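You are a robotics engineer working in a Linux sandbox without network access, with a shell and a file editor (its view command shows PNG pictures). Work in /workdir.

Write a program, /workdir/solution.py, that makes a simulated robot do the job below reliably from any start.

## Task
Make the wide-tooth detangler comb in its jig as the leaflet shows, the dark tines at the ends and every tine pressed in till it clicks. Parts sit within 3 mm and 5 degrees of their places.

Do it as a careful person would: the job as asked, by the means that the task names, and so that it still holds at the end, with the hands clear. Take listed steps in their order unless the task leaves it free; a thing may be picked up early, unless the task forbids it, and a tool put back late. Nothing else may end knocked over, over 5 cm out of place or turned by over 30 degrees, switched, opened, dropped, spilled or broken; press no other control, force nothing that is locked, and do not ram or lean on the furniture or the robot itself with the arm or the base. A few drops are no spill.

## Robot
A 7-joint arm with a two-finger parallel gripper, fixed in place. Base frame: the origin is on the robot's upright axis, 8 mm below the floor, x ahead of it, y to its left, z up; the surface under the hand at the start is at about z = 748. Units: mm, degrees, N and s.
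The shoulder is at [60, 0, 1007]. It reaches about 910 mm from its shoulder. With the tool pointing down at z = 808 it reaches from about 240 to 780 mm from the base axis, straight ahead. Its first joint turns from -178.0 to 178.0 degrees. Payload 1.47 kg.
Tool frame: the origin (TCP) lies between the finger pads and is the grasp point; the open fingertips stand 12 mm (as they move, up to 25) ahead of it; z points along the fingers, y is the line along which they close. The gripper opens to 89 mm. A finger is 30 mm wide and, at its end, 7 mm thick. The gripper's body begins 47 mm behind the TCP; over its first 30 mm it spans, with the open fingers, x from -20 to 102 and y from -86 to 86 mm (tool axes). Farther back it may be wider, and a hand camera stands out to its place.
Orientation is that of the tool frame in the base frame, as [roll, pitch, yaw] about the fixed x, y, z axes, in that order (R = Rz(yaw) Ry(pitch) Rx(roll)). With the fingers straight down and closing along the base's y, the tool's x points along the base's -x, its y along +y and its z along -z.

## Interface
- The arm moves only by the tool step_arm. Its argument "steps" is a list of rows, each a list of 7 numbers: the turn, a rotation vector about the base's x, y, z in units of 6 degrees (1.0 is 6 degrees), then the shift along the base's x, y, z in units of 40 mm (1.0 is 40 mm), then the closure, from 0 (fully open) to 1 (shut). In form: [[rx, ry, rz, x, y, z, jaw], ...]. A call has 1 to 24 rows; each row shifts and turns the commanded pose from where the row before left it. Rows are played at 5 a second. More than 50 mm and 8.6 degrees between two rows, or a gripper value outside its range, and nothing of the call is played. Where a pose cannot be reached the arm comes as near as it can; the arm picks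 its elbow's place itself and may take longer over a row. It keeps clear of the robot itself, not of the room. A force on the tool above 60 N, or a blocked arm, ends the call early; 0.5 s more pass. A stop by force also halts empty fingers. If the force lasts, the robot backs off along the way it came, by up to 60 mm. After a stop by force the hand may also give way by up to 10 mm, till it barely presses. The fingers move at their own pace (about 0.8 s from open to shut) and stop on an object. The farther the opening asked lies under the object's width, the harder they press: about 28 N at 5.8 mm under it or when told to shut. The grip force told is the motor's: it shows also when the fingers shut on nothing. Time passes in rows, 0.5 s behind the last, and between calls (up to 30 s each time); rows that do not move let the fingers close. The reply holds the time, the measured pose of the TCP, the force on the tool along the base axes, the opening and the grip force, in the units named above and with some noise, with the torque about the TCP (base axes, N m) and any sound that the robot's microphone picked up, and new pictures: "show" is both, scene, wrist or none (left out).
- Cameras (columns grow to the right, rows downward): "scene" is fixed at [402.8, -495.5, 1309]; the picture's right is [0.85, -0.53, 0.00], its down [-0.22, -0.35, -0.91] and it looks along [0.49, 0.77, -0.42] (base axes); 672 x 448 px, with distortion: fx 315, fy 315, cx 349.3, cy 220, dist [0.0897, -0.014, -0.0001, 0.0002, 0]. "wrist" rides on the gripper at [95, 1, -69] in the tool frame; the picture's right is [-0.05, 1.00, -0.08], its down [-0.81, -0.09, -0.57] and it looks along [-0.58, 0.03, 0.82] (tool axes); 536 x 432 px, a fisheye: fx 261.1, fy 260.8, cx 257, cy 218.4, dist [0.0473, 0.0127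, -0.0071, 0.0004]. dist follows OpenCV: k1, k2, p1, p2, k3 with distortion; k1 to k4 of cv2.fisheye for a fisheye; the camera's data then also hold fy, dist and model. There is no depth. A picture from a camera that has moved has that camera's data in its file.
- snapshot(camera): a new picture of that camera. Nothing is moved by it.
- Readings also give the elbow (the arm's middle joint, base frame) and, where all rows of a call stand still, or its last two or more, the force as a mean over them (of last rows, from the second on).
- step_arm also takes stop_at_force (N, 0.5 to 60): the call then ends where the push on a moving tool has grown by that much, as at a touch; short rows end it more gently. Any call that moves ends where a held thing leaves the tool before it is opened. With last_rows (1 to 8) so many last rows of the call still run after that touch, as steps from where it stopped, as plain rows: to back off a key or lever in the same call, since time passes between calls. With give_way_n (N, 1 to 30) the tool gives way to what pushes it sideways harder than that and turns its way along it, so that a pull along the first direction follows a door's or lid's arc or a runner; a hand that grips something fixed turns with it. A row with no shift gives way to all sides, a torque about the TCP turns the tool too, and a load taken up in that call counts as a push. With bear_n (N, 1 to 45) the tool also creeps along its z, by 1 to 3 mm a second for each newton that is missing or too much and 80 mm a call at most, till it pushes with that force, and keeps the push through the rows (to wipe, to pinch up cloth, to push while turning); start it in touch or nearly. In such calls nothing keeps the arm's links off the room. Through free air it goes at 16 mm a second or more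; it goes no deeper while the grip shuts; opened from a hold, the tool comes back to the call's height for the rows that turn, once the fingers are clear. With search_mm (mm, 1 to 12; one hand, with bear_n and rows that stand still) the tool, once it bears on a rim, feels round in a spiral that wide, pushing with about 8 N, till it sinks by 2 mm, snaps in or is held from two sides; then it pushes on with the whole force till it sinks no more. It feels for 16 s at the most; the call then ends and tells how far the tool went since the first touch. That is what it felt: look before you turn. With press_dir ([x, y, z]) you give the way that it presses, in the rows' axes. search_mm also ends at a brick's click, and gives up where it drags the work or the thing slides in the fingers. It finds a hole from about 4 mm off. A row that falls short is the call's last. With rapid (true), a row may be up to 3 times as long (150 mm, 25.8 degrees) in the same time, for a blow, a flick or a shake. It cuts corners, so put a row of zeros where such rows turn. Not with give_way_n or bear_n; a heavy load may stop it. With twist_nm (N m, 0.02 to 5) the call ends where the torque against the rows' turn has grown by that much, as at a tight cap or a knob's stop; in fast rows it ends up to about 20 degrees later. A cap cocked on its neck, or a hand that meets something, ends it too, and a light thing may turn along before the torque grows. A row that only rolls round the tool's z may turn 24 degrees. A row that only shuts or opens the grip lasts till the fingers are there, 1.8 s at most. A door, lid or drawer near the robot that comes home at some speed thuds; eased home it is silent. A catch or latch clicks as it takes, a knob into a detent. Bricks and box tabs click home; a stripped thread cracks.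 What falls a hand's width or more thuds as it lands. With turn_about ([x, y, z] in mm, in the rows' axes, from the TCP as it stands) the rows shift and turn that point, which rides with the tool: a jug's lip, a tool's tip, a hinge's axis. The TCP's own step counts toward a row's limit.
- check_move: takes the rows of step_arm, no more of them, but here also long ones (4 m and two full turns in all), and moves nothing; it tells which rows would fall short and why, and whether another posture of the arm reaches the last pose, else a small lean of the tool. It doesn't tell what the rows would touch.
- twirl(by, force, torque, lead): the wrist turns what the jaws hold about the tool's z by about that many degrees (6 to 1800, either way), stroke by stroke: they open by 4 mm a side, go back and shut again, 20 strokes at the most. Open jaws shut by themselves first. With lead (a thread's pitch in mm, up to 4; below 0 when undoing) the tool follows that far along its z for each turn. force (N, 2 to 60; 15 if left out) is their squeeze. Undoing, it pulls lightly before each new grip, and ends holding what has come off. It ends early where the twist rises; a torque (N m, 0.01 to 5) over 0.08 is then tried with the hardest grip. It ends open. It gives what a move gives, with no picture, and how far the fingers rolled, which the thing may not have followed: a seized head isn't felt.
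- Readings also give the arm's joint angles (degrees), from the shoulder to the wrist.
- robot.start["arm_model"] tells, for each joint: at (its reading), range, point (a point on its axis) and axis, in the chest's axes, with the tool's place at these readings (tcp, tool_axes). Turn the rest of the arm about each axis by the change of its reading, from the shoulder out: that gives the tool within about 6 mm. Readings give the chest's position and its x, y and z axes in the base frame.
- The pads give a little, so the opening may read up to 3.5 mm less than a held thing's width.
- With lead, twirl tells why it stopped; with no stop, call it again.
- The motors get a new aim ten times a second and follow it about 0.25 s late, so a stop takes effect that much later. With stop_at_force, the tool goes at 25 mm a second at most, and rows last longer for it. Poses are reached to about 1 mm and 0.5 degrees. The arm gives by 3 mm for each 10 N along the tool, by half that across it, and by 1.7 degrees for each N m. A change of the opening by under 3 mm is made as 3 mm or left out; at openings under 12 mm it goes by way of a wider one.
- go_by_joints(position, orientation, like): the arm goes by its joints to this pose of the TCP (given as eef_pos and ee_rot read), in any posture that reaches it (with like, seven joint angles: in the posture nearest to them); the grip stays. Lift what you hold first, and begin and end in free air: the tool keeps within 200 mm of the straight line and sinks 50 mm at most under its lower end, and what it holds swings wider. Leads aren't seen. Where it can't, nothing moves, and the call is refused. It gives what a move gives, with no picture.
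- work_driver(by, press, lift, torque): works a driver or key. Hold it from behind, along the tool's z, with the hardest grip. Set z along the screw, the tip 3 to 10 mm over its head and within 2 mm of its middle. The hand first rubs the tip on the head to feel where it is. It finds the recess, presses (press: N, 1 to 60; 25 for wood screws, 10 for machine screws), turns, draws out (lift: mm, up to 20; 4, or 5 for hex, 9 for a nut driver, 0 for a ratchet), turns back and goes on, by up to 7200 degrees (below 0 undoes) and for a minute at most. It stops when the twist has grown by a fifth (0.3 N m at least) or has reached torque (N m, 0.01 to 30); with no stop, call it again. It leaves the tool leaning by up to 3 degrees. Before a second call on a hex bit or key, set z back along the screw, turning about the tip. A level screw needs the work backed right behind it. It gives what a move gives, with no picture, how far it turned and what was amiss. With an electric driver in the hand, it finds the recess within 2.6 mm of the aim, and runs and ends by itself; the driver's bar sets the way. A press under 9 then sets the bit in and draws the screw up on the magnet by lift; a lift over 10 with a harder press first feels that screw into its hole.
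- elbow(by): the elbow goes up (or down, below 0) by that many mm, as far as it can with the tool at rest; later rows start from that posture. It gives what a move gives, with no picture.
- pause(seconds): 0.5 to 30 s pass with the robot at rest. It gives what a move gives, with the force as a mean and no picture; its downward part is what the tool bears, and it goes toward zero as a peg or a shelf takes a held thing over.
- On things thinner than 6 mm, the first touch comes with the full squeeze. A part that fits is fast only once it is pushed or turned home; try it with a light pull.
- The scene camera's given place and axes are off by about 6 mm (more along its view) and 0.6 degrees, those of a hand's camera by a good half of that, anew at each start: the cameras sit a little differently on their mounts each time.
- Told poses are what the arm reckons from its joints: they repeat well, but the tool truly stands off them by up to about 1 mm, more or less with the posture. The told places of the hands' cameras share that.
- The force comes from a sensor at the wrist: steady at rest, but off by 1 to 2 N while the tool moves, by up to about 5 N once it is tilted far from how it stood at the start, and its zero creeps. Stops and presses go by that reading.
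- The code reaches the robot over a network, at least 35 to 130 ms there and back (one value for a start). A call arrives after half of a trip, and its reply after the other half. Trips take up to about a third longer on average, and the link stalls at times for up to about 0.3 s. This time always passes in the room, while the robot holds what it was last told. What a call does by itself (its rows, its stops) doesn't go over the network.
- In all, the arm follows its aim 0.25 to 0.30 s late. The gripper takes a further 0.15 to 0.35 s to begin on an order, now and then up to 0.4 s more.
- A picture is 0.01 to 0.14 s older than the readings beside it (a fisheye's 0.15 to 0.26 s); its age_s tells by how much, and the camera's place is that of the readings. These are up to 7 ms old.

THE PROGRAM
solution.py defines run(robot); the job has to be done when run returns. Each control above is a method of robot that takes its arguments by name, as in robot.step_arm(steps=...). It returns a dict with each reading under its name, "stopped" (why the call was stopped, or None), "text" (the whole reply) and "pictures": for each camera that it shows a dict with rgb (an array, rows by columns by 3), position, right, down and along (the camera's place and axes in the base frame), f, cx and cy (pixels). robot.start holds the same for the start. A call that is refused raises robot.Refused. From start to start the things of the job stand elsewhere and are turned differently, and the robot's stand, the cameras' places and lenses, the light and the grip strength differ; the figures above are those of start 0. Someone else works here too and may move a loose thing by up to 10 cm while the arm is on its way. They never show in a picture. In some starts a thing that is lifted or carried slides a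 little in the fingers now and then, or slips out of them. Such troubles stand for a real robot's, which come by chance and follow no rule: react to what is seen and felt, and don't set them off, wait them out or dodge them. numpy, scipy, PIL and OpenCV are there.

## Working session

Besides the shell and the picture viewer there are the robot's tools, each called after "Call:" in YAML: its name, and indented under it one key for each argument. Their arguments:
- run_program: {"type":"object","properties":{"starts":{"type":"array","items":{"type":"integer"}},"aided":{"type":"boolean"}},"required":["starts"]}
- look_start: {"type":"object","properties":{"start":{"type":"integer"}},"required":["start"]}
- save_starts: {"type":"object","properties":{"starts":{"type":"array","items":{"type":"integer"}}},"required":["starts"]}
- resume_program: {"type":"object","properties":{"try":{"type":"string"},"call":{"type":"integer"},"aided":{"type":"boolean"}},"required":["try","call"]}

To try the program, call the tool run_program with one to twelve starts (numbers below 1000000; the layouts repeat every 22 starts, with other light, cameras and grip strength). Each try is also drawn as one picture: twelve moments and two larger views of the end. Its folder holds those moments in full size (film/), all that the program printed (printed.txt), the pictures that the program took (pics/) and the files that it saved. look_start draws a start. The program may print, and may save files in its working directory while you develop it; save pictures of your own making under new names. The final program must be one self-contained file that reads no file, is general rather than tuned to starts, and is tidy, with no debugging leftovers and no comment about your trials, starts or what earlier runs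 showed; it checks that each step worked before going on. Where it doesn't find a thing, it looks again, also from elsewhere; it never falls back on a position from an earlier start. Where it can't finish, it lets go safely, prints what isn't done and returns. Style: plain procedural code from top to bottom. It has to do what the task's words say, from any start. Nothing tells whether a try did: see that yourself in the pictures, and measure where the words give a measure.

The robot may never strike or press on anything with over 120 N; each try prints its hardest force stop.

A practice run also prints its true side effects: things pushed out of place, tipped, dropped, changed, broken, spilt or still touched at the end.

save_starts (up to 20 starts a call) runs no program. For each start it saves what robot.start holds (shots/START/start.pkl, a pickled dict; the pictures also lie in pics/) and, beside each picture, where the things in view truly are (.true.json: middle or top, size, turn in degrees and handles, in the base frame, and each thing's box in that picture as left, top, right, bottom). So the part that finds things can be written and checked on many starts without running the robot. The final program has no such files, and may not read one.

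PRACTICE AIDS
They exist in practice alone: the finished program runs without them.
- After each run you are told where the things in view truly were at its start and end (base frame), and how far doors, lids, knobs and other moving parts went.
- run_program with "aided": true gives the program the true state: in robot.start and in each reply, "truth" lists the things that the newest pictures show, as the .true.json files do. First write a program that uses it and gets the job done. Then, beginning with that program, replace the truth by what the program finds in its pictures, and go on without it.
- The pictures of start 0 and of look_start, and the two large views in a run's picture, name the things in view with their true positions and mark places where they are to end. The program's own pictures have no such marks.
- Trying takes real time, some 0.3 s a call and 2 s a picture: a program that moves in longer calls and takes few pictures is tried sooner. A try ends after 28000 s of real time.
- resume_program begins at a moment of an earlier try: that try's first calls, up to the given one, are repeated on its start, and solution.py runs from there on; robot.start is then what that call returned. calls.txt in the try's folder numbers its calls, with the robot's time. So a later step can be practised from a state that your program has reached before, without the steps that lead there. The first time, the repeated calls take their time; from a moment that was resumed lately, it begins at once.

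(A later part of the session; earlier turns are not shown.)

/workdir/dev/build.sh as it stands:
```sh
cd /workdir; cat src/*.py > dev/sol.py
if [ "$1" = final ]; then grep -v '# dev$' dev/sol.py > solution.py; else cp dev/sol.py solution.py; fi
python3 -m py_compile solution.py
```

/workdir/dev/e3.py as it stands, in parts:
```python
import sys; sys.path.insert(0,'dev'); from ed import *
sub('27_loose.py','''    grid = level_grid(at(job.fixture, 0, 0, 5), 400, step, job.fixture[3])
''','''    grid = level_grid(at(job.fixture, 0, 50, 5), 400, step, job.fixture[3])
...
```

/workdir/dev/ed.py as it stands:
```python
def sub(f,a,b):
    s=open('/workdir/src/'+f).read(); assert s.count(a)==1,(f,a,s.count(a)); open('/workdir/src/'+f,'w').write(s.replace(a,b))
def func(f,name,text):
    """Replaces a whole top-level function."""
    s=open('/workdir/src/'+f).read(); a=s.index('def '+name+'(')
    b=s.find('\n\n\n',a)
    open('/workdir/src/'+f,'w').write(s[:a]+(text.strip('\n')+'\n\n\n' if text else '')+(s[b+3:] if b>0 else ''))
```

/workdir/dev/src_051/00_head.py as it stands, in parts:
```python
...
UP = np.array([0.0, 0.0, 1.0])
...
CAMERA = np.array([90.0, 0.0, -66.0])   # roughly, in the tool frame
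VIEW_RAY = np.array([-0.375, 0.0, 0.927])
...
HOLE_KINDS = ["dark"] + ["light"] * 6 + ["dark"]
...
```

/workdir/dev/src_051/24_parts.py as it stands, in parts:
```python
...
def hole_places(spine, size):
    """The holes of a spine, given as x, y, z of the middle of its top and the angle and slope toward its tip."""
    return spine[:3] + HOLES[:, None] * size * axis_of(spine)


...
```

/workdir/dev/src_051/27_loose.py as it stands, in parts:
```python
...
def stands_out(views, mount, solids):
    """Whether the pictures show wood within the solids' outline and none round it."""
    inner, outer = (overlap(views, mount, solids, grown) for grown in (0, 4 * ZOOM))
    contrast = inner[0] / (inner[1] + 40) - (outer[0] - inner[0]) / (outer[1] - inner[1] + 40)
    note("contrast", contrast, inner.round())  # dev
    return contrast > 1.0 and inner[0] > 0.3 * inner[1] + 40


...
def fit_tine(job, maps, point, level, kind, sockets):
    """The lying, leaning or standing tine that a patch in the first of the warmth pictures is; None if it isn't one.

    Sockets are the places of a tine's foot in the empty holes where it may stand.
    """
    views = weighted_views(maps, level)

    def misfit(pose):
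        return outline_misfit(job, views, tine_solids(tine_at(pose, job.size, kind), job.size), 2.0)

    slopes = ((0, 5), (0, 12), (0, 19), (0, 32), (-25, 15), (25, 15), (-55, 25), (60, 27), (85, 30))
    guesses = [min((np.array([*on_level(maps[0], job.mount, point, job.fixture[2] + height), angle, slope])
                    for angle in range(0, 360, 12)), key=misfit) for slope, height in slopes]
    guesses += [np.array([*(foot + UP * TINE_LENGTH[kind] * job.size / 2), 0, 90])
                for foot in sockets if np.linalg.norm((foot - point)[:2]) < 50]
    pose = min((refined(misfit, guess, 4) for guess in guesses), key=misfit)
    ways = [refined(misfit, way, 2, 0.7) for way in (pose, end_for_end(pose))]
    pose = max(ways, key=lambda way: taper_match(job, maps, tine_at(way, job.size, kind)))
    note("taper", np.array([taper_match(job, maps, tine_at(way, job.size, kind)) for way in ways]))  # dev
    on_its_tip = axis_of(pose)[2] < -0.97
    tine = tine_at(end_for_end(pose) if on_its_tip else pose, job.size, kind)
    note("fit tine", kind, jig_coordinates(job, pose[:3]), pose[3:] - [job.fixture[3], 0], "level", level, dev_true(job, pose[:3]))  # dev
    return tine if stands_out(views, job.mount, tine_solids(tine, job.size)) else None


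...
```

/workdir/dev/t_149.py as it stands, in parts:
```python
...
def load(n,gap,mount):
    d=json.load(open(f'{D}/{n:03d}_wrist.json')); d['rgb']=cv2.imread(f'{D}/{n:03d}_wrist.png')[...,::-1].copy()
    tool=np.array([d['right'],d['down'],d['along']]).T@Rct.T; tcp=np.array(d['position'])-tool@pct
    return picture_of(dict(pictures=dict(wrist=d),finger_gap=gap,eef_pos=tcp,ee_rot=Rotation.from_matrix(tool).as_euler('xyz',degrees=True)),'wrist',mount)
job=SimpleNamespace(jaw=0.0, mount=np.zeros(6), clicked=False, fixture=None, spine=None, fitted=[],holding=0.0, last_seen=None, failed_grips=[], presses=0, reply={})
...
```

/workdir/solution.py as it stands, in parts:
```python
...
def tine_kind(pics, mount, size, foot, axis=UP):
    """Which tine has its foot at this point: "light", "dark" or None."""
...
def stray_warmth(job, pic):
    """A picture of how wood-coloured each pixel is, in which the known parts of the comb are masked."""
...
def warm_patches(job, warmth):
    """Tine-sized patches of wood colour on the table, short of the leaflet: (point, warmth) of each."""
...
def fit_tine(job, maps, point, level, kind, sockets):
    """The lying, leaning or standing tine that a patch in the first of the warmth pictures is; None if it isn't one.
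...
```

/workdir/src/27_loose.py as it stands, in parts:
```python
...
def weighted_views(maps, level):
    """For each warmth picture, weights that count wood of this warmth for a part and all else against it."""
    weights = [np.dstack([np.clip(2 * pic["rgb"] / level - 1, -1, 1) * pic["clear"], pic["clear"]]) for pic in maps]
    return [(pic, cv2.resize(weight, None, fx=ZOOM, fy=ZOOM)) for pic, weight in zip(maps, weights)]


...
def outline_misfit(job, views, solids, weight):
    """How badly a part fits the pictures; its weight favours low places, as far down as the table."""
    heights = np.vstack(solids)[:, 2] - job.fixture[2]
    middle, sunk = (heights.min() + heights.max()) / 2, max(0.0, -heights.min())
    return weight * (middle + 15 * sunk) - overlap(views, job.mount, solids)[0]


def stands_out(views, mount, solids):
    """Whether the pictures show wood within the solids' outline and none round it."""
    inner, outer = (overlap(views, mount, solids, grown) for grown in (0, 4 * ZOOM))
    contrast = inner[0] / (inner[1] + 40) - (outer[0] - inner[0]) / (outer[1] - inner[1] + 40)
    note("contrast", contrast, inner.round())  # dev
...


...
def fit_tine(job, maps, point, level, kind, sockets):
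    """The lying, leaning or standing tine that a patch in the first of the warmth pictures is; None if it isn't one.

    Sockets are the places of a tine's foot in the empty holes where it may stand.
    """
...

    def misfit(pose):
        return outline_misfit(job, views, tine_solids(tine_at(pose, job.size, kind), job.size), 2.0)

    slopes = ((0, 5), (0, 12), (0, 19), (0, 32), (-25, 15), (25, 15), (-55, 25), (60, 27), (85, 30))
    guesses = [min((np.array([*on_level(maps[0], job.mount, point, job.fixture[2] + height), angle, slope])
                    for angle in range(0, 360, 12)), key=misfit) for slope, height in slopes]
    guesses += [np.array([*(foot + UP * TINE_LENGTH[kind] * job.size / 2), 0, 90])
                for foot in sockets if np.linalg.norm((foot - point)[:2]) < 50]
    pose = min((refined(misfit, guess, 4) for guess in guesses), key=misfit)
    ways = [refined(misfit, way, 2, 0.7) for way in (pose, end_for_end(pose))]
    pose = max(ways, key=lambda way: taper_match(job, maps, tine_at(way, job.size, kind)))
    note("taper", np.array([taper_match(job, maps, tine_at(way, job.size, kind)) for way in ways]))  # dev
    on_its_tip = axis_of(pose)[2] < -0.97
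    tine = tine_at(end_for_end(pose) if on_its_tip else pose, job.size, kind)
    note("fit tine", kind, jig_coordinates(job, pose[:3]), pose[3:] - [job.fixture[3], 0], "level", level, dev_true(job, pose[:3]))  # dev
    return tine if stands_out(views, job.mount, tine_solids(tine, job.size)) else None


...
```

```bash
cd /workdir && grep -n "TINE_" src/00_head.py && python3 - <<'E'
exec(open('dev/ed.py').read())
sub('27_loose.py','''    views = weighted_views(maps, level)

    def misfit(pose):
        return outline_misfit(job, views, tine_solids''','''    views = weighted_views(maps, level * TINE_RIM_WARMTH[kind])

    def misfit(pose):
        return outline_misfit(job, views, tine_solids''')
sub('27_loose.py','inner[0] > 0.3 * inner[1] + 40','inner[0] > 0.2 * inner[1] + 60')
E
sed -n 1,70p src/00_head.py
```

```text
40:TINE_LENGTH = {"light": 57.4, "dark": 61.3}
41:TINE_WIDTH = {"light": 8.7, "dark": 10.3}
53:TINE_GRIP = np.array([-8.5, 0.0, FINGERTIP])
54:TINE_FREE = 18.0                        # how much of it stands out below the fingertips
"""Assembles the wide-tooth detangler comb: the spine into its jig, then eight tines from tip to handle."""
from contextlib import suppress
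from functools import cache
from itertools import chain, product
from types import SimpleNamespace

import cv2
import numpy as np
from scipy.optimize import least_squares, minimize
from scipy.spatial.transform import Rotation

UP = np.array([0.0, 0.0, 1.0])

# The robot (mm, degrees).
SHOULDER = np.array([60.0, 0.0, 1007.0])
WRIST_BACK, WRIST_SIDE = 247.0, 76.0    # the wrist's centre from the TCP: along the tool, and across it
ARM_SPAN = 638.0                        # shoulder to wrist, a little short of full stretch
FINGERTIP = 24.6                        # ahead of the TCP when the jaws are nearly shut
FULL_GAP = 89.0
CAMERA = np.array([90.0, 0.0, -66.0])   # roughly, in the tool frame
VIEW_RAY = np.array([-0.375, 0.0, 0.927])
VIEW_LIMIT = 56.0
ZOOM = 3                                # outlines are drawn this much finer than pixels
TABLE_GUESS = 742.0
LOOKOUT_HEIGHT = 1090.0                 # over the leaflets and all that stands about

# The fixture and the parts at size 1; the true size is measured. "Along" points from the middle
# of the jig to its TINES end, "front" to the side with the lettering; heights are over the table.
JIG_SCREW = np.array([117.7, 17.27, 6.6])
RACK_ALONG, RACK_SCREW, RACK_SCREW_HEIGHT = 200.0, 82.2, 14.55
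SCREW_RADIUS = 3.3
JIG_FLOOR = 6.7
RACK_TOP = 14.35
RACK_BLOCK = np.array([15, 90, RACK_TOP])
RACK_SLOTS = (-60.0, -20.0, 20.0, 60.0)
HOLES = 88.0 - 14.34 * np.arange(8)     # along the spine from its middle, in the leaflet's order
HOLE_KINDS = ["dark"] + ["light"] * 6 + ["dark"]
HOLE_RADIUS = 3.4
SPINE_LENGTH, SPINE_WIDTH, SPINE_HEIGHT = 201.0, 15.2, 20.1
TINE_LENGTH = {"light": 57.4, "dark": 61.3}
TINE_WIDTH = {"light": 8.7, "dark": 10.3}
PEG_LENGTH, PEG_RADIUS = 8.6, 2.3
LEAFLET_WIDTH, LEAFLET_LEAN = 410.0, 28.0

# Blocks on the jig's middle line: middle along it, half length, half width, top.
JIG_BLOCKS = np.array([[0, 124, 24, JIG_FLOOR], [41.5, 55.5, 15, 11.2], [-72, 21, 13, 11.2],
                       [106.5, 4.5, 13, 15.2], [-106.5, 4.5, 13, 15.2]])
SPINE_BLOCKS = np.array([[38, 62.5, 7.6, 26.8], [-62, 38.5, 5, 28.5]])
POST_RADIUS = 5.0
FALLEN_SPINE = (((-24, 100), (-10, 10), (-7.5, 7.5)), ((-100, -24), (-9, 9), (-4, 4)))   # its block and its handle

# A tine is held near the fingers' far edge, so that they pass the tine before it.
TINE_GRIP = np.array([-8.5, 0.0, FINGERTIP])
TINE_FREE = 18.0                        # how much of it stands out below the fingertips
FLAT_TILT = -52.0                       # as flat as the hand can lie over the table
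TOUCH = 1.8                             # N
PUSH_STAGES = (0.5, 4.3)                # mm since the touch at which a peg has entered, and stands by itself
UPRIGHT_PUSH = (7.0, 30.0, 30.0)        # the hardest push in N before, between and after these, for each grip
FLAT_PUSH = (7.0, 22.0, 9.0)
PROBES = ((0, 0), (-2.5, 0), (1.3, 2.2), (1.3, -2.2), (-1.8, -2.6), (-1.8, 2.6), (3.2, 0), (-5, 0))
SPINE_GRIP = 8.0                        # along the spine from its middle, near its centre of mass
SEAT_LEEWAY = (2.4, 1.6, 3.2)           # how far off its place a seated spine may seem: along, across, in height


class Trouble(Exception):
    """The job can't go on."""


class Mishap(Exception):
    """A step didn't work, say a part slipped out or wasn't there; it takes a new look and another go."""
```

```bash
cd /workdir && python3 - <<'E'
exec(open('dev/ed.py').read())
sub('00_head.py','''PEG_LENGTH, PEG_RADIUS = 8.6, 2.3
''','''TINE_RIM_WARMTH = {"light": 1.0, "dark": 0.75}   # the bright table washes the colour out of a dark tine's rim
PEG_LENGTH, PEG_RADIUS = 8.6, 2.3
''')
E
sh dev/build.sh final; diff solution.py dev/final_051.py
cat > dev/t_149c.py <<'E'
__name__='x'
exec(open('/workdir/dev/t_149.py').read())
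job.racked=job.racked[1:]
C=[]
def note(*a):
    if a[0] in('contrast','fit tine'): C.append(a)
ns=[n for n in sorted(int(x[-13:-10]) for x in glob.glob(D+'/*wrist.png')) if 158<=n<=281]
P={n:load(n,22,job.mount) for n in ns}
def aim(p):
    o=p['tcp']+p['tool']@CAMERA; r=p['tool']@VIEW_RAY; return o+r*(job.fixture[2]+5-o[2])/r[2]
k=0; done=[]
while k+2<len(ns):
    A=[aim(P[n]) for n in ns[k:k+3]]
    if max(np.linalg.norm(a-A[0]) for a in A)<3 :
        pics=[P[n] for n in ns[k:k+3]]; maps=[stray_warmth(job,p) for p in pics]
        for first in range(3):
            for point,level in warm_patches(job,maps[first]):
                if np.linalg.norm(point-A[0])<70:
                    t=fit_tine(job,maps[first:]+maps[:first],point,level,'dark',[])
                    print(ns[k],first,C[-2][2].round(),C[-2][3].round(),'c %.2f'%C[-1][1],C[-1][2],t and tine_kind(pics,job.mount,job.size,t.foot,t.axis),flush=True)
        k+=3
    else: k+=1
E
timeout 550 python3 dev/t_149c.py | sort -t c -k2 -n -r | head -24
```

```text
42d41
< TINE_RIM_WARMTH = {"light": 1.0, "dark": 0.75}   # the bright table washes the colour out of a dark tine's rim
610c609
<     return contrast > 1.0 and inner[0] > 0.2 * inner[1] + 60
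---
>     return contrast > 1.0 and inner[0] > 0.3 * inner[1] + 40
642c641
<     views = weighted_views(maps, level * TINE_RIM_WARMTH[kind])
---
>     views = weighted_views(maps, level)
173 2 [57. 78.  5.] [49. -1.] c 1.43 [ 751. 1512.] dark
161 2 [57. 78.  5.] [50. -1.] c 1.43 [ 734. 1516.] dark
173 0 [57. 78.  5.] [50. -1.] c 1.40 [ 696. 1512.] dark
161 0 [57. 79.  5.] [49. -1.] c 1.39 [ 675. 1512.] dark
161 1 [57. 78.  5.] [49. -3.] c 1.36 [ 620. 1506.] dark
173 1 [57. 78.  5.] [49. -2.] c 1.35 [ 611. 1508.] dark
206 1 [-325.   19.   40.] [-26. -73.] c 0.82 [ 343. 1005.] None
206 0 [-325.   19.   40.] [-24. -73.] c 0.82 [464. 999.] None
265 0 [-325.   18.   40.] [-38. -73.] c 0.77 [398. 997.] None
197 0 [-249.  -21.   40.] [ 23. -87.] c 0.70 [226. 882.] None
233 1 [-250.  -21.   40.] [ 54. -87.] c 0.69 [220. 867.] None
233 0 [-250.  -21.   40.] [  5. -88.] c 0.69 [227. 876.] None
197 1 [-250.  -20.   40.] [ 68. -83.] c 0.69 [219. 865.] None
233 2 [-250.  -21.   40.] [ 70. -86.] c 0.68 [220. 857.] None
265 0 [-327.   23.   37.] [ 38. -82.] c 0.63 [431. 844.] None
206 2 [-326.   24.   40.] [ 48. -78.] c 0.61 [227. 835.] None
276 0 [-250.  -19.   41.] [ 90. -81.] c 0.60 [198. 898.] None
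265 1 [-327.   22.   39.] [ 34. -81.] c 0.59 [323. 849.] None
214 1 [-332.  -72.   33.] [385.  79.] c 0.58 [ 870. 1002.] None
265 2 [-327.   22.   38.] [ 33. -81.] c 0.56 [272. 847.] None
241 2 [-333.  -71.   32.] [-10.  79.] c 0.52 [794. 974.] None
241 0 [-332.  -72.   34.] [46. 80.] c 0.52 [786. 975.] None
206 2 [-329.  -66.   28.] [341.  60.] c 0.52 [ 745. 1159.] None
214 2 [-332.  -71.   32.] [-11.  79.] c 0.51 [761. 983.] None
```

```bash
cd /workdir && cat dev/exp.py dev/x_next.py; sed -n '520,560p' runs/051_start149/calls.txt | tr '\n' ';'; tail -2 runs/051_start149/calls.txt; cat runs/051_start149/pics/587_wrist.json; cat runs/051_start149/pics/563_wrist.json
```

```text
"""Builds solution.py = library + a job state from a pickle + an experiment body."""
import sys,pickle,base64
def build(body, pkls):
    states=[pickle.load(open(f,'rb')) for f in pkls]
    blob=base64.b64encode(pickle.dumps([(p['tcp'],j) for p,j in states])).decode()
    src=open('dev/sol.py').read()+f'''

import base64
def run(robot):
    S=pickle.loads(base64.b64decode("{blob}"))
    j=min(S,key=lambda s:np.linalg.norm(s[0]-robot.start["eef_pos"]))[1]
    job=SimpleNamespace(robot=robot,**j)
    for k,v in dict(failed_grips=[],holding=False,spine=job.seat,last_seen=job.seat[:3],clicked=False,presses=0).items():
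        if getattr(job,k,None) is None: setattr(job,k,v)
    take_reading(job,robot.start)
    experiment(job)
'''+open(body).read()
    open('solution.py','w').write(src)
if __name__=='__main__': build(sys.argv[1],sys.argv[2:])
def experiment(job):
    job.holding=0; job.failed_grips=[]; clear_hand(job)
    try: place_tine(job,len(job.fitted))
    except Trouble as t: print('TROUBLE',t)
    clear_hand(job); look(job)
520 779.1 s step_arm;521 779.9 s step_arm;522 780.7 s step_arm;523 781.5 s step_arm;524 782.3 s step_arm;525 783.1 s step_arm;526 783.9 s step_arm;527 784.7 s step_arm;528 785.5 s step_arm;529 786.3 s step_arm;530 787.1 s step_arm;531 788.1 s step_arm;532 789.5 s step_arm;533 791.9 s step_arm;534 793.5 s step_arm;535 794.5 s step_arm;536 795.7 s step_arm;537 796.7 s step_arm;538 797.5 s step_arm;539 800.3 s step_arm;540 801.3 s step_arm;541 804.7 s step_arm;542 805.7 s step_arm;543 810.8 s step_arm;544 811.9 s step_arm;545 812.7 s step_arm;546 815.5 s step_arm;547 816.5 s step_arm;548 819.7 s step_arm;549 820.7 s step_arm;550 828.9 s step_arm;551 830.4 s step_arm;552 831.4 s step_arm;553 832.2 s step_arm;554 835.0 s step_arm;555 836.0 s step_arm;556 839.2 s step_arm;557 840.2 s step_arm;558 847.5 s step_arm;559 851.0 s step_arm;560 852.0 s step_arm;665 1097.3 s step_arm
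666 1099.2 s step_arm
{"position": [515.7, 123.7, 1052.5], "right": [-0.8609, 0.5082, -0.0203], "down": [0.423, 0.7375, 0.5265], "along": [0.2825, 0.4447, -0.8499], "f": 247.1, "cx": 274.3, "cy": 220.2, "fy": 246.8, "dist": [0.0474, 0.0175, -0.009, 0.0007], "model": "fisheye", "age_s": 0.187}{"position": [534.1, 169.1, 918.9], "right": [-0.9992, -0.0347, -0.0191], "down": [-0.0378, 0.979, 0.1999], "along": [0.0117, 0.2005, -0.9796], "f": 247.1, "cx": 274.3, "cy": 220.2, "fy": 246.8, "dist": [0.0474, 0.0175, -0.009, 0.0007], "model": "fisheye", "age_s": 0.197}
```

```bash
cd /workdir && cat > dev/mk149.py <<'E'
__name__='x'
exec(open('/workdir/dev/t_149.py').read())
job.racked=[]; job.jaw=1-22/89
job.fitted=[SimpleNamespace(foot=hole_places(job.spine,job.size)[k]-UP*PEG_LENGTH*job.size,axis=UP,kind=HOLE_KINDS[k]) for k in range(7)]
j={k:v for k,v in vars(job).items() if k!='reply'}
pickle.dump((load(587,22,job.mount),j),open('dev/s149.pkl','wb'))
E
python3 dev/mk149.py && python3 dev/exp.py dev/x_next.py dev/s149.pkl && echo ok
```

```text
ok
```

Call:
resume_program:
  try: "051_start149"
  call: 535

```text
start 149: the program ran to its end; ended at 884 s after 68 calls; force stops 0; side effects: none; picture: runs/053_start149/film.png
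truly, at the start (base frame, mm): comb spine middle [383.0, 202.0, 756.0], turned 121.0 degrees; end tine middle [641.0, 439.0, 782.0], turned -89.0 degrees; comb tine middle [518.0, 436.0, 780.0], turned -89.0 degrees; comb tine middle [568.0, 37.0, 780.0], turned -89.0 degrees; comb tine middle [600.0, 438.0, 780.0], turned -89.0 degrees; comb tine middle [527.0, 36.0, 780.0], turned -89.0 degrees; comb tine middle [609.0, 38.0, 780.0], turned -89.0 degrees; comb tine middle [650.0, 39.0, 780.0], turned -89.0 degrees; end tine middle [559.0, 437.0, 782.0], turned -89.0 degrees; dial middle [2.0, 379.0, 903.0], turned to 0.0 degrees (shut 0.0, open 355.0); kitchen timer middle [2.0, 379.0, 872.0], turned -71.0 degrees; stirring rod middle [-81.0, 388.0, 930.0], turned -38.0 degrees; utensil pot middle [-97.0, 400.0, 891.0], turned -38.0 degrees
truly, at the end (base frame, mm): comb spine middle [584.0, 237.0, 764.0], turned -89.0 degrees; end tine middle [582.0, 327.0, 795.0], turned 2.0 degrees; comb tine middle [582.0, 298.0, 793.0], turned -89.0 degrees; comb tine middle [583.0, 254.0, 793.0], turned -49.0 degrees; comb tine middle [582.0, 313.0, 793.0], turned -89.0 degrees; comb tine middle [583.0, 269.0, 793.0], turned -47.0 degrees; comb tine middle [584.0, 239.0, 793.0], turned -89.0 degrees; comb tine middle [583.0, 283.0, 793.0], turned -137.0 degrees; end tine middle [584.0, 225.0, 795.0], turned 168.0 degrees; lavender roller bottle middle [611.0, -12.0, 775.0], turned -113.0 degrees; comb leaflet middle [841.0, 245.0, 884.0], turned -90.0 degrees; jojoba roller bottle middle [482.0, -70.0, 775.0], turned -102.0 degrees
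truly, parts that move: dial turns from 0 (shut) to 355 (open) degrees: 0 at the start, 0 to 0 on the way, 0 at the end
```

```bash
cd /workdir && cat runs/053_start149/printed.txt; sh dev/build.sh final && diff solution.py dev/final_051.py | wc -l; grep -nE "# dev|pickle|open\(|truth|note\(" solution.py; wc -l solution.py
```

```text
10
1603 solution.py
```

Call:
run_program:
  starts: [152,153,154,155,156,157,158,159,160,161,162]

```text
start 152: the program ran to its end; ended at 663 s after 509 calls; force stops 0; side effects: none; picture: runs/054_start152/film.png
truly, at the start (base frame, mm): comb spine middle [429.0, 318.0, 741.0], turned -65.0 degrees; end tine middle [715.0, 337.0, 767.0], turned -96.0 degrees; comb tine middle [594.0, 351.0, 765.0], turned -96.0 degrees; comb tine middle [590.0, -51.0, 765.0], turned -96.0 degrees; comb tine middle [674.0, 342.0, 765.0], turned -96.0 degrees; comb tine middle [550.0, -47.0, 765.0], turned -96.0 degrees; comb tine middle [630.0, -56.0, 765.0], turned -96.0 degrees; comb tine middle [670.0, -60.0, 765.0], turned -96.0 degrees; end tine middle [634.0, 346.0, 767.0], turned -96.0 degrees; dial middle [49.0, 343.0, 888.0], turned to 0.0 degrees (shut 0.0, open 355.0); kitchen timer middle [49.0, 343.0, 857.0], turned -102.0 degrees; stirring rod middle [24.0, 459.0, 920.0], turned -67.0 degrees; utensil pot middle [16.0, 479.0, 879.0], turned -67.0 degrees; lab beaker middle [-72.0, 398.0, 887.0], turned -164.0 degrees
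truly, at the end (base frame, mm): comb spine middle [632.0, 145.0, 749.0], turned -96.0 degrees; end tine middle [630.0, 134.0, 780.0], turned -83.0 degrees; comb tine middle [640.0, 220.0, 777.0], turned -96.0 degrees; comb tine middle [635.0, 176.0, 778.0], turned -139.0 degrees; comb tine middle [632.0, 148.0, 777.0], turned -50.0 degrees; comb tine middle [634.0, 162.0, 777.0], turned -110.0 degrees; comb tine middle [637.0, 191.0, 777.0], turned -137.0 degrees; comb tine middle [638.0, 205.0, 777.0], turned -137.0 degrees; end tine middle [642.0, 234.0, 779.0], turned -6.0 degrees; comb leaflet middle [846.0, 91.0, 855.0], turned -98.0 degrees; jojoba roller bottle middle [534.0, -133.0, 764.0], turned -109.0 degrees; lavender roller bottle middle [655.0, -171.0, 764.0], turned -151.0 degrees
truly, parts that move: dial turns from 0 (shut) to 355 (open) degrees: 0 at the start, 0 to 0 on the way, 0 at the end
tine 6: the part slipped out of the fingers
tine 7: the part slipped out of the fingers
done: the spine is in its jig and all eight tines have clicked in

start 153: the program ran to its end; ended at 612 s after 466 calls; force stops 0; side effects: none; picture: runs/054_start153/film.png
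truly, at the start (base frame, mm): comb spine middle [447.0, 61.0, 750.0], turned 45.0 degrees; end tine middle [624.0, -84.0, 777.0], turned -97.0 degrees; comb tine middle [589.0, 323.0, 775.0], turned -97.0 degrees; comb tine middle [630.0, 318.0, 775.0], turned -97.0 degrees; comb tine middle [582.0, -79.0, 775.0], turned -97.0 degrees; comb tine middle [541.0, -74.0, 775.0], turned -97.0 degrees; comb tine middle [672.0, 313.0, 775.0], turned -97.0 degrees; comb tine middle [666.0, -89.0, 775.0], turned -97.0 degrees; end tine middle [714.0, 308.0, 777.0], turned -97.0 degrees; dial middle [46.0, 332.0, 897.0], turned to 0.0 degrees (shut 0.0, open 355.0); kitchen timer middle [46.0, 332.0, 866.0], turned -62.0 degrees; stirring rod middle [-4.0, 407.0, 928.0], turned -94.0 degrees; utensil pot middle [-3.0, 428.0, 887.0], turned -94.0 degrees
truly, at the end (base frame, mm): comb spine middle [627.0, 117.0, 758.0], turned -97.0 degrees; end tine middle [638.0, 209.0, 791.0], turned -150.0 degrees; comb tine middle [631.0, 150.0, 789.0], turned -19.0 degrees; comb tine middle [629.0, 135.0, 788.0], turned -19.0 degrees; comb tine middle [634.0, 179.0, 788.0], turned -137.0 degrees; comb tine middle [633.0, 165.0, 789.0], turned -97.0 degrees; comb tine middle [627.0, 120.0, 788.0], turned 172.0 degrees; comb tine middle [636.0, 194.0, 788.0], turned -97.0 degrees; end tine middle [625.0, 105.0, 790.0], turned -86.0 degrees; comb leaflet middle [850.0, 163.0, 863.0], turned -96.0 degrees; jojoba roller bottle middle [504.0, -124.0, 772.0], turned -106.0 degrees; lavender roller bottle middle [576.0, -155.0, 772.0], turned -156.0 degrees
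truly, parts that move: dial turns from 0 (shut) to 355 (open) degrees: 0 at the start, 0 to 0 on the way, 0 at the end
tine 1: the part slipped out of the fingers
tine 5: the part slipped out of the fingers
done: the spine is in its jig and all eight tines have clicked in

start 154: the program ran to its end; ended at 592 s after 468 calls; force stops 0; side effects: none; picture: runs/054_start154/film.png
truly, at the start (base frame, mm): comb spine middle [504.0, 276.0, 759.0], turned 59.0 degrees; end tine middle [621.0, 418.0, 784.0], turned -90.0 degrees; comb tine middle [541.0, 419.0, 782.0], turned -90.0 degrees; comb tine middle [581.0, 418.0, 782.0], turned -90.0 degrees; comb tine middle [661.0, 418.0, 782.0], turned -90.0 degrees; comb tine middle [539.0, 19.0, 782.0], turned -90.0 degrees; comb tine middle [620.0, 18.0, 782.0], turned -90.0 degrees; comb tine middle [580.0, 18.0, 782.0], turned -90.0 degrees; end tine middle [660.0, 18.0, 784.0], turned -90.0 degrees; jojoba roller bottle middle [457.0, -96.0, 777.0], turned -27.0 degrees; rosemary roller bottle middle [535.0, -106.0, 777.0], turned -147.0 degrees; green roller ball middle [499.0, -268.0, 764.0], turned -90.0 degrees; yellow roller ball middle [499.0, -310.0, 764.0], turned -90.0 degrees; rosehip roller bottle middle [601.0, -146.0, 777.0], turned -108.0 degrees; lavender roller bottle middle [655.0, -65.0, 777.0], turned -141.0 degrees
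truly, at the end (base frame, mm): comb spine middle [600.0, 218.0, 766.0], turned -90.0 degrees; end tine middle [601.0, 206.0, 797.0], turned -101.0 degrees; comb tine middle [600.0, 249.0, 795.0], turned -17.0 degrees; comb tine middle [600.0, 235.0, 795.0], turned -15.0 degrees; comb tine middle [600.0, 220.0, 795.0], turned -14.0 degrees; comb tine middle [600.0, 292.0, 795.0], turned -44.0 degrees; comb tine middle [600.0, 263.0, 794.0], turned -77.0 degrees; comb tine middle [600.0, 278.0, 795.0], turned -45.0 degrees; end tine middle [600.0, 306.0, 797.0], turned -137.0 degrees; comb leaflet middle [837.0, 176.0, 875.0], turned -89.0 degrees; lavender roller bottle middle [655.0, -65.0, 777.0], turned -141.0 degrees; rosemary roller bottle middle [535.0, -106.0, 777.0], turned -147.0 degrees; jojoba roller bottle middle [457.0, -96.0, 777.0], turned -27.0 degrees; rosehip roller bottle middle [601.0, -146.0, 777.0], turned -108.0 degrees
done: the spine is in its jig and all eight tines have clicked in

start 155: the program ran to its end; ended at 434 s after 353 calls; force stops 0; side effects: none; picture: runs/054_start155/film.png
truly, at the start (base frame, mm): comb spine middle [574.0, -6.0, 748.0], turned -164.0 degrees; end tine middle [767.0, 31.0, 776.0], turned -8.0 degrees; comb tine middle [371.0, 85.0, 774.0], turned -8.0 degrees; comb tine middle [773.0, 75.0, 774.0], turned -8.0 degrees; comb tine middle [389.0, 219.0, 774.0], turned -8.0 degrees; comb tine middle [377.0, 130.0, 774.0], turned -8.0 degrees; comb tine middle [779.0, 120.0, 774.0], turned -8.0 degrees; comb tine middle [785.0, 164.0, 774.0], turned -8.0 degrees; end tine middle [383.0, 174.0, 776.0], turned -8.0 degrees; comb leaflet middle [565.0, 350.0, 863.0], turned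 -14.0 degrees
truly, at the end (base frame, mm): comb spine middle [577.0, 124.0, 756.0], turned -8.0 degrees; end tine middle [479.0, 138.0, 790.0], turned 53.0 degrees; comb tine middle [511.0, 134.0, 788.0], turned 35.0 degrees; comb tine middle [543.0, 129.0, 788.0], turned 92.0 degrees; comb tine middle [495.0, 136.0, 788.0], turned -49.0 degrees; comb tine middle [527.0, 131.0, 788.0], turned 34.0 degrees; comb tine middle [559.0, 127.0, 788.0], turned 111.0 degrees; comb tine middle [574.0, 125.0, 788.0], turned 110.0 degrees; end tine middle [591.0, 123.0, 790.0], turned -19.0 degrees; comb leaflet middle [565.0, 350.0, 863.0], turned -14.0 degrees; lavender roller bottle middle [866.0, 145.0, 768.0], turned -15.0 degrees; jojoba roller bottle middle [858.0, -11.0, 768.0], turned -22.0 degrees; rosemary roller bottle middle [930.0, 40.0, 768.0], turned -29.0 degrees
truly, parts that move: dial turns from 0 (shut) to 355 (open) degrees: 0 at the start, 0 to 0 on the way, 0 at the end
done: the spine is in its jig and all eight tines have clicked in

start 156: the program ran to its end; ended at 644 s after 492 calls; force stops 0; side effects: none; picture: runs/054_start156/film.png
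truly, at the start (base frame, mm): comb spine middle [550.0, 148.0, 760.0], turned 69.0 degrees; end tine middle [737.0, 366.0, 786.0], turned -95.0 degrees; comb tine middle [611.0, 378.0, 784.0], turned -95.0 degrees; comb tine middle [653.0, 374.0, 784.0], turned -95.0 degrees; comb tine middle [695.0, 370.0, 784.0], turned -95.0 degrees; comb tine middle [574.0, -21.0, 784.0], turned -95.0 degrees; comb tine middle [659.0, -28.0, 784.0], turned -95.0 degrees; comb tine middle [701.0, -32.0, 784.0], turned -95.0 degrees; end tine middle [617.0, -25.0, 786.0], turned -95.0 degrees; jojoba roller bottle middle [509.0, -163.0, 779.0], turned -95.0 degrees; green roller ball middle [512.0, -299.0, 765.0], turned -95.0 degrees; yellow roller ball middle [508.0, -344.0, 765.0], turned -95.0 degrees; rosemary roller bottle middle [562.0, -162.0, 779.0], turned -127.0 degrees; lavender roller bottle middle [618.0, -207.0, 779.0], turned -54.0 degrees; rosehip roller bottle middle [712.0, -180.0, 779.0], turned -67.0 degrees
truly, at the end (base frame, mm): comb spine middle [656.0, 172.0, 768.0], turned -95.0 degrees; end tine middle [654.0, 160.0, 800.0], turned -84.0 degrees; comb tine middle [659.0, 205.0, 798.0], turned -16.0 degrees; comb tine middle [657.0, 190.0, 798.0], turned -16.0 degrees; comb tine middle [656.0, 175.0, 798.0], turned -64.0 degrees; comb tine middle [663.0, 250.0, 798.0], turned -97.0 degrees; comb tine middle [660.0, 220.0, 799.0], turned -95.0 degrees; comb tine middle [661.0, 235.0, 798.0], turned -137.0 degrees; end tine middle [664.0, 265.0, 800.0], turned 135.0 degrees; comb leaflet middle [894.0, 118.0, 877.0], turned -101.0 degrees; rosemary roller bottle middle [562.0, -162.0, 779.0], turned -127.0 degrees; rosehip roller bottle middle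 [712.0, -180.0, 779.0], turned -67.0 degrees; jojoba roller bottle middle [509.0, -163.0, 779.0], turned -95.0 degrees
tine 1: the tine didn't find its hole
done: the spine is in its jig and all eight tines have clicked in

start 157: the program ran to its end; ended at 791 s after 649 calls; force stops 0; side effects: none; picture: runs/054_start157/film.png
truly, at the start (base frame, mm): comb spine middle [281.0, -524.0, 757.0], turned 8.0 degrees; end tine middle [498.0, -562.0, 783.0], turned -174.0 degrees; comb tine middle [490.0, -481.0, 781.0], turned -174.0 degrees; comb tine middle [494.0, -522.0, 781.0], turned -174.0 degrees; comb tine middle [96.0, -563.0, 781.0], turned -174.0 degrees; comb tine middle [92.0, -522.0, 781.0], turned -174.0 degrees; comb tine middle [101.0, -603.0, 781.0], turned -174.0 degrees; comb tine middle [105.0, -643.0, 781.0], turned -174.0 degrees; end tine middle [503.0, -602.0, 783.0], turned -174.0 degrees; stirring rod middle [463.0, 45.0, 940.0], turned -159.0 degrees; dial middle [387.0, 86.0, 904.0], turned to 0.0 degrees (shut 0.0, open 355.0); kitchen timer middle [387.0, 86.0, 874.0], turned 159.0 degrees; utensil pot middle [484.0, 53.0, 897.0], turned -160.0 degrees; lab beaker middle [316.0, 191.0, 904.0], turned -174.0 degrees
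truly, at the end (base frame, mm): comb spine middle [297.0, -562.0, 765.0], turned -174.0 degrees; end tine middle [386.0, -553.0, 796.0], turned -84.0 degrees; comb tine middle [357.0, -556.0, 794.0], turned 172.0 degrees; comb tine middle [371.0, -554.0, 793.0], turned 141.0 degrees; comb tine middle [300.0, -561.0, 794.0], turned 171.0 degrees; comb tine middle [328.0, -559.0, 794.0], turned -128.0 degrees; comb tine middle [314.0, -560.0, 793.0], turned -95.0 degrees; comb tine middle [343.0, -557.0, 794.0], turned 141.0 degrees; end tine middle [284.0, -563.0, 796.0], turned -160.0 degrees; comb leaflet middle [410.0, -783.0, 877.0], turned 177.0 degrees; lavender roller bottle middle [54.0, -598.0, 777.0], turned -161.0 degrees; rosemary roller bottle middle [-33.0, -576.0, 777.0], turned 132.0 degrees
truly, parts that move: dial turns from 0 (shut) to 355 (open) degrees: 0 at the start, 0 to 0 on the way, 0 at the end
tine 6: it didn't click
tine 6: the fingers didn't get the part
done: the spine is in its jig and all eight tines have clicked in

start 158: the program ran to its end; ended at 502 s after 383 calls; force stops 0; side effects: none; picture: runs/054_start158/film.png
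truly, at the start (base frame, mm): comb spine middle [773.0, -104.0, 757.0], turned 124.0 degrees; end tine middle [397.0, -400.0, 782.0], turned -138.0 degrees; comb tine middle [695.0, -132.0, 780.0], turned -138.0 degrees; comb tine middle [748.0, -191.0, 780.0], turned -138.0 degrees; comb tine middle [775.0, -221.0, 780.0], turned -138.0 degrees; comb tine middle [424.0, -429.0, 780.0], turned -138.0 degrees; comb tine middle [451.0, -459.0, 780.0], turned -138.0 degrees; comb tine middle [478.0, -489.0, 780.0], turned -138.0 degrees; end tine middle [721.0, -162.0, 782.0], turned -138.0 degrees; jojoba roller bottle middle [354.0, -465.0, 778.0], turned -157.0 degrees; lavender roller bottle middle [391.0, -564.0, 778.0], turned -130.0 degrees; rosehip roller bottle middle [290.0, -566.0, 778.0], turned -162.0 degrees; rosemary roller bottle middle [224.0, -541.0, 778.0], turned -162.0 degrees; green roller ball middle [162.0, -558.0, 763.0], turned -138.0 degrees; yellow roller ball middle [128.0, -589.0, 763.0], turned -138.0 degrees; comb leaflet middle [712.0, -544.0, 883.0], turned -135.0 degrees
truly, at the end (base frame, mm): comb spine middle [586.0, -310.0, 765.0], turned -138.0 degrees; end tine middle [651.0, -251.0, 795.0], turned -97.0 degrees; comb tine middle [609.0, -289.0, 793.0], turned -59.0 degrees; comb tine middle [598.0, -298.0, 793.0], turned -49.0 degrees; comb tine middle [588.0, -308.0, 793.0], turned -127.0 degrees; comb tine middle [641.0, -261.0, 793.0], turned -95.0 degrees; comb tine middle [630.0, -270.0, 793.0], turned -97.0 degrees; comb tine middle [620.0, -280.0, 793.0], turned -139.0 degrees; end tine middle [577.0, -318.0, 795.0], turned -142.0 degrees; comb leaflet middle [712.0, -544.0, 883.0], turned -135.0 degrees;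 jojoba roller bottle middle [354.0, -465.0, 778.0], turned -157.0 degrees; lavender roller bottle middle [391.0, -564.0, 778.0], turned -130.0 degrees
done: the spine is in its jig and all eight tines have clicked in

start 159: the program ran to its end; ended at 616 s after 517 calls; force stops 0; side effects: none; picture: runs/054_start159/film.png
truly, at the start (base frame, mm): comb spine middle [548.0, 119.0, 747.0], turned -85.0 degrees; end tine middle [677.0, 304.0, 774.0], turned -101.0 degrees; comb tine middle [718.0, 296.0, 772.0], turned -101.0 degrees; comb tine middle [680.0, -104.0, 772.0], turned -101.0 degrees; comb tine middle [759.0, 288.0, 772.0], turned -101.0 degrees; comb tine middle [558.0, -80.0, 772.0], turned -101.0 degrees; comb tine middle [599.0, -88.0, 772.0], turned -101.0 degrees; comb tine middle [639.0, -96.0, 772.0], turned -101.0 degrees; end tine middle [637.0, 312.0, 774.0], turned -101.0 degrees; jojoba roller bottle middle [485.0, -165.0, 770.0], turned -44.0 degrees; lavender roller bottle middle [630.0, -199.0, 770.0], turned -86.0 degrees; rosemary roller bottle middle [516.0, -299.0, 770.0], turned -123.0 degrees
truly, at the end (base frame, mm): comb spine middle [658.0, 104.0, 755.0], turned -101.0 degrees; end tine middle [655.0, 91.0, 787.0], turned -102.0 degrees; comb tine middle [662.0, 121.0, 785.0], turned -22.0 degrees; comb tine middle [673.0, 179.0, 785.0], turned -147.0 degrees; comb tine middle [658.0, 106.0, 785.0], turned -86.0 degrees; comb tine middle [664.0, 135.0, 785.0], turned -115.0 degrees; comb tine middle [667.0, 150.0, 785.0], turned -146.0 degrees; comb tine middle [670.0, 165.0, 785.0], turned -146.0 degrees; end tine middle [676.0, 194.0, 787.0], turned -28.0 degrees; comb leaflet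 middle [851.0, -58.0, 862.0], turned -93.0 degrees; lavender roller bottle middle [630.0, -199.0, 770.0], turned -86.0 degrees; jojoba roller bottle middle [485.0, -165.0, 770.0], turned -44.0 degrees; rosehip roller bottle middle [640.0, -255.0, 770.0], turned -86.0 degrees
done: the spine is in its jig and all eight tines have clicked in

start 160: the program ran to its end; ended at 495 s after 365 calls; force stops 0; side effects: none; picture: runs/054_start160/film.png
truly, at the start (base frame, mm): comb spine middle [448.0, 184.0, 745.0], turned 133.0 degrees; end tine middle [642.0, 475.0, 772.0], turned -88.0 degrees; comb tine middle [517.0, 470.0, 770.0], turned -88.0 degrees; comb tine middle [559.0, 472.0, 770.0], turned -88.0 degrees; comb tine middle [600.0, 473.0, 770.0], turned -88.0 degrees; comb tine middle [530.0, 71.0, 770.0], turned -88.0 degrees; comb tine middle [614.0, 74.0, 770.0], turned -88.0 degrees; comb tine middle [656.0, 75.0, 770.0], turned -88.0 degrees; end tine middle [572.0, 72.0, 772.0], turned -88.0 degrees; stirring rod middle [-64.0, 432.0, 924.0], turned -60.0 degrees; utensil pot middle [-75.0, 451.0, 883.0], turned -60.0 degrees; dial middle [-85.0, 351.0, 892.0], turned to 0.0 degrees (shut 0.0, open 355.0); kitchen timer middle [-85.0, 351.0, 861.0], turned -114.0 degrees
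truly, at the end (base frame, mm): comb spine middle [586.0, 273.0, 753.0], turned -88.0 degrees; end tine middle [586.0, 261.0, 785.0], turned -73.0 degrees; comb tine middle [585.0, 305.0, 783.0], turned -9.0 degrees; comb tine middle [585.0, 290.0, 783.0], turned -9.0 degrees; comb tine middle [586.0, 276.0, 783.0], turned -9.0 degrees; comb tine middle [583.0, 350.0, 783.0], turned -88.0 degrees; comb tine middle [584.0, 320.0, 783.0], turned -88.0 degrees; comb tine middle [584.0, 335.0, 783.0], turned -128.0 degrees; end tine middle [583.0, 365.0, 785.0], turned -178.0 degrees; comb leaflet middle [844.0, 267.0, 876.0], turned -88.0 degrees; lavender roller bottle middle [619.0, -17.0, 767.0], turned -66.0 degrees; jojoba roller bottle middle [458.0, -68.0, 767.0], turned -101.0 degrees
truly, parts that move: dial turns from 0 (shut) to 355 (open) degrees: 0 at the start, 0 to 0 on the way, 0 at the end
done: the spine is in its jig and all eight tines have clicked in

start 161: the program ran to its end; ended at 489 s after 374 calls; force stops 0; side effects: none; picture: runs/054_start161/film.png
truly, at the start (base frame, mm): comb spine middle [676.0, 196.0, 743.0], turned -91.0 degrees; end tine middle [552.0, 27.0, 768.0], turned -86.0 degrees; comb tine middle [526.0, 426.0, 766.0], turned -86.0 degrees; comb tine middle [566.0, 428.0, 766.0], turned -86.0 degrees; comb tine middle [646.0, 434.0, 766.0], turned -86.0 degrees; comb tine middle [606.0, 431.0, 766.0], turned -86.0 degrees; comb tine middle [592.0, 29.0, 766.0], turned -86.0 degrees; comb tine middle [672.0, 34.0, 766.0], turned -86.0 degrees; end tine middle [632.0, 32.0, 768.0], turned -86.0 degrees; stirring rod middle [3.0, 396.0, 920.0], turned -131.0 degrees; utensil pot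 middle [16.0, 411.0, 880.0], turned -131.0 degrees; dial middle [-54.0, 330.0, 890.0], turned to 0.0 degrees (shut 0.0, open 355.0); kitchen timer middle [-54.0, 330.0, 859.0], turned -129.0 degrees
truly, at the end (base frame, mm): comb spine middle [599.0, 230.0, 751.0], turned -86.0 degrees; end tine middle [593.0, 317.0, 781.0], turned -45.0 degrees; comb tine middle [596.0, 275.0, 779.0], turned -7.0 degrees; comb tine middle [597.0, 260.0, 779.0], turned -6.0 degrees; comb tine middle [598.0, 232.0, 779.0], turned -75.0 degrees; comb tine middle [598.0, 246.0, 779.0], turned -7.0 degrees; comb tine middle [595.0, 289.0, 779.0], turned -45.0 degrees; comb tine middle [594.0, 303.0, 779.0], turned -128.0 degrees; end tine middle [599.0, 218.0, 781.0], turned -87.0 degrees; comb leaflet middle [825.0, 258.0, 863.0], turned -82.0 degrees; lavender roller bottle middle [607.0, -81.0, 765.0], turned -82.0 degrees; jojoba roller bottle middle [484.0, -58.0, 765.0], turned -53.0 degrees
truly, parts that move: dial turns from 0 (shut) to 355 (open) degrees: 0 at the start, 0 to 0 on the way, 0 at the end
done: the spine is in its jig and all eight tines have clicked in

start 162: the program ran to its end; ended at 473 s after 385 calls; force stops 0; side effects: none; picture: runs/054_start162/film.png
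truly, at the start (base frame, mm): comb spine middle [40.0, -465.0, 751.0], turned -67.0 degrees; end tine middle [532.0, -473.0, 777.0], turned -166.0 degrees; comb tine middle [522.0, -434.0, 775.0], turned -166.0 degrees; comb tine middle [542.0, -512.0, 775.0], turned -166.0 degrees; comb tine middle [552.0, -552.0, 775.0], turned -166.0 degrees; comb tine middle [135.0, -533.0, 775.0], turned -166.0 degrees; comb tine middle [155.0, -612.0, 775.0], turned -166.0 degrees; comb tine middle [165.0, -651.0, 775.0], turned -166.0 degrees; end tine middle [145.0, -572.0, 777.0], turned -166.0 degrees; jojoba roller bottle middle [3.0, -565.0, 775.0], turned -125.0 degrees; green roller ball middle [-142.0, -563.0, 759.0], turned -166.0 degrees; rosemary roller bottle middle [-91.0, -608.0, 775.0], turned -131.0 degrees; yellow roller ball middle [-190.0, -576.0, 759.0], turned -166.0 degrees; lavender roller bottle middle [47.0, -660.0, 775.0], turned 135.0 degrees; rosehip roller bottle middle [-31.0, -720.0, 775.0], turned 149.0 degrees
truly, at the end (base frame, mm): comb spine middle [343.0, -542.0, 759.0], turned -166.0 degrees; end tine middle [429.0, -520.0, 789.0], turned -75.0 degrees; comb tine middle [415.0, -524.0, 788.0], turned -170.0 degrees; comb tine middle [359.0, -538.0, 788.0], turned -81.0 degrees; comb tine middle [345.0, -541.0, 788.0], turned -154.0 degrees; comb tine middle [373.0, -534.0, 787.0], turned -122.0 degrees; comb tine middle [387.0, -531.0, 788.0], turned 151.0 degrees; comb tine middle [401.0, -527.0, 788.0], turned 150.0 degrees; end tine middle [332.0, -545.0, 790.0], turned -168.0 degrees; comb leaflet middle [314.0, -787.0, 867.0], turned -171.0 degrees; lavender roller bottle middle [47.0, -660.0, 775.0], turned 135.0 degrees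; jojoba roller bottle middle [3.0, -565.0, 775.0], turned -125.0 degrees
done: the spine is in its jig and all eight tines have clicked in
```

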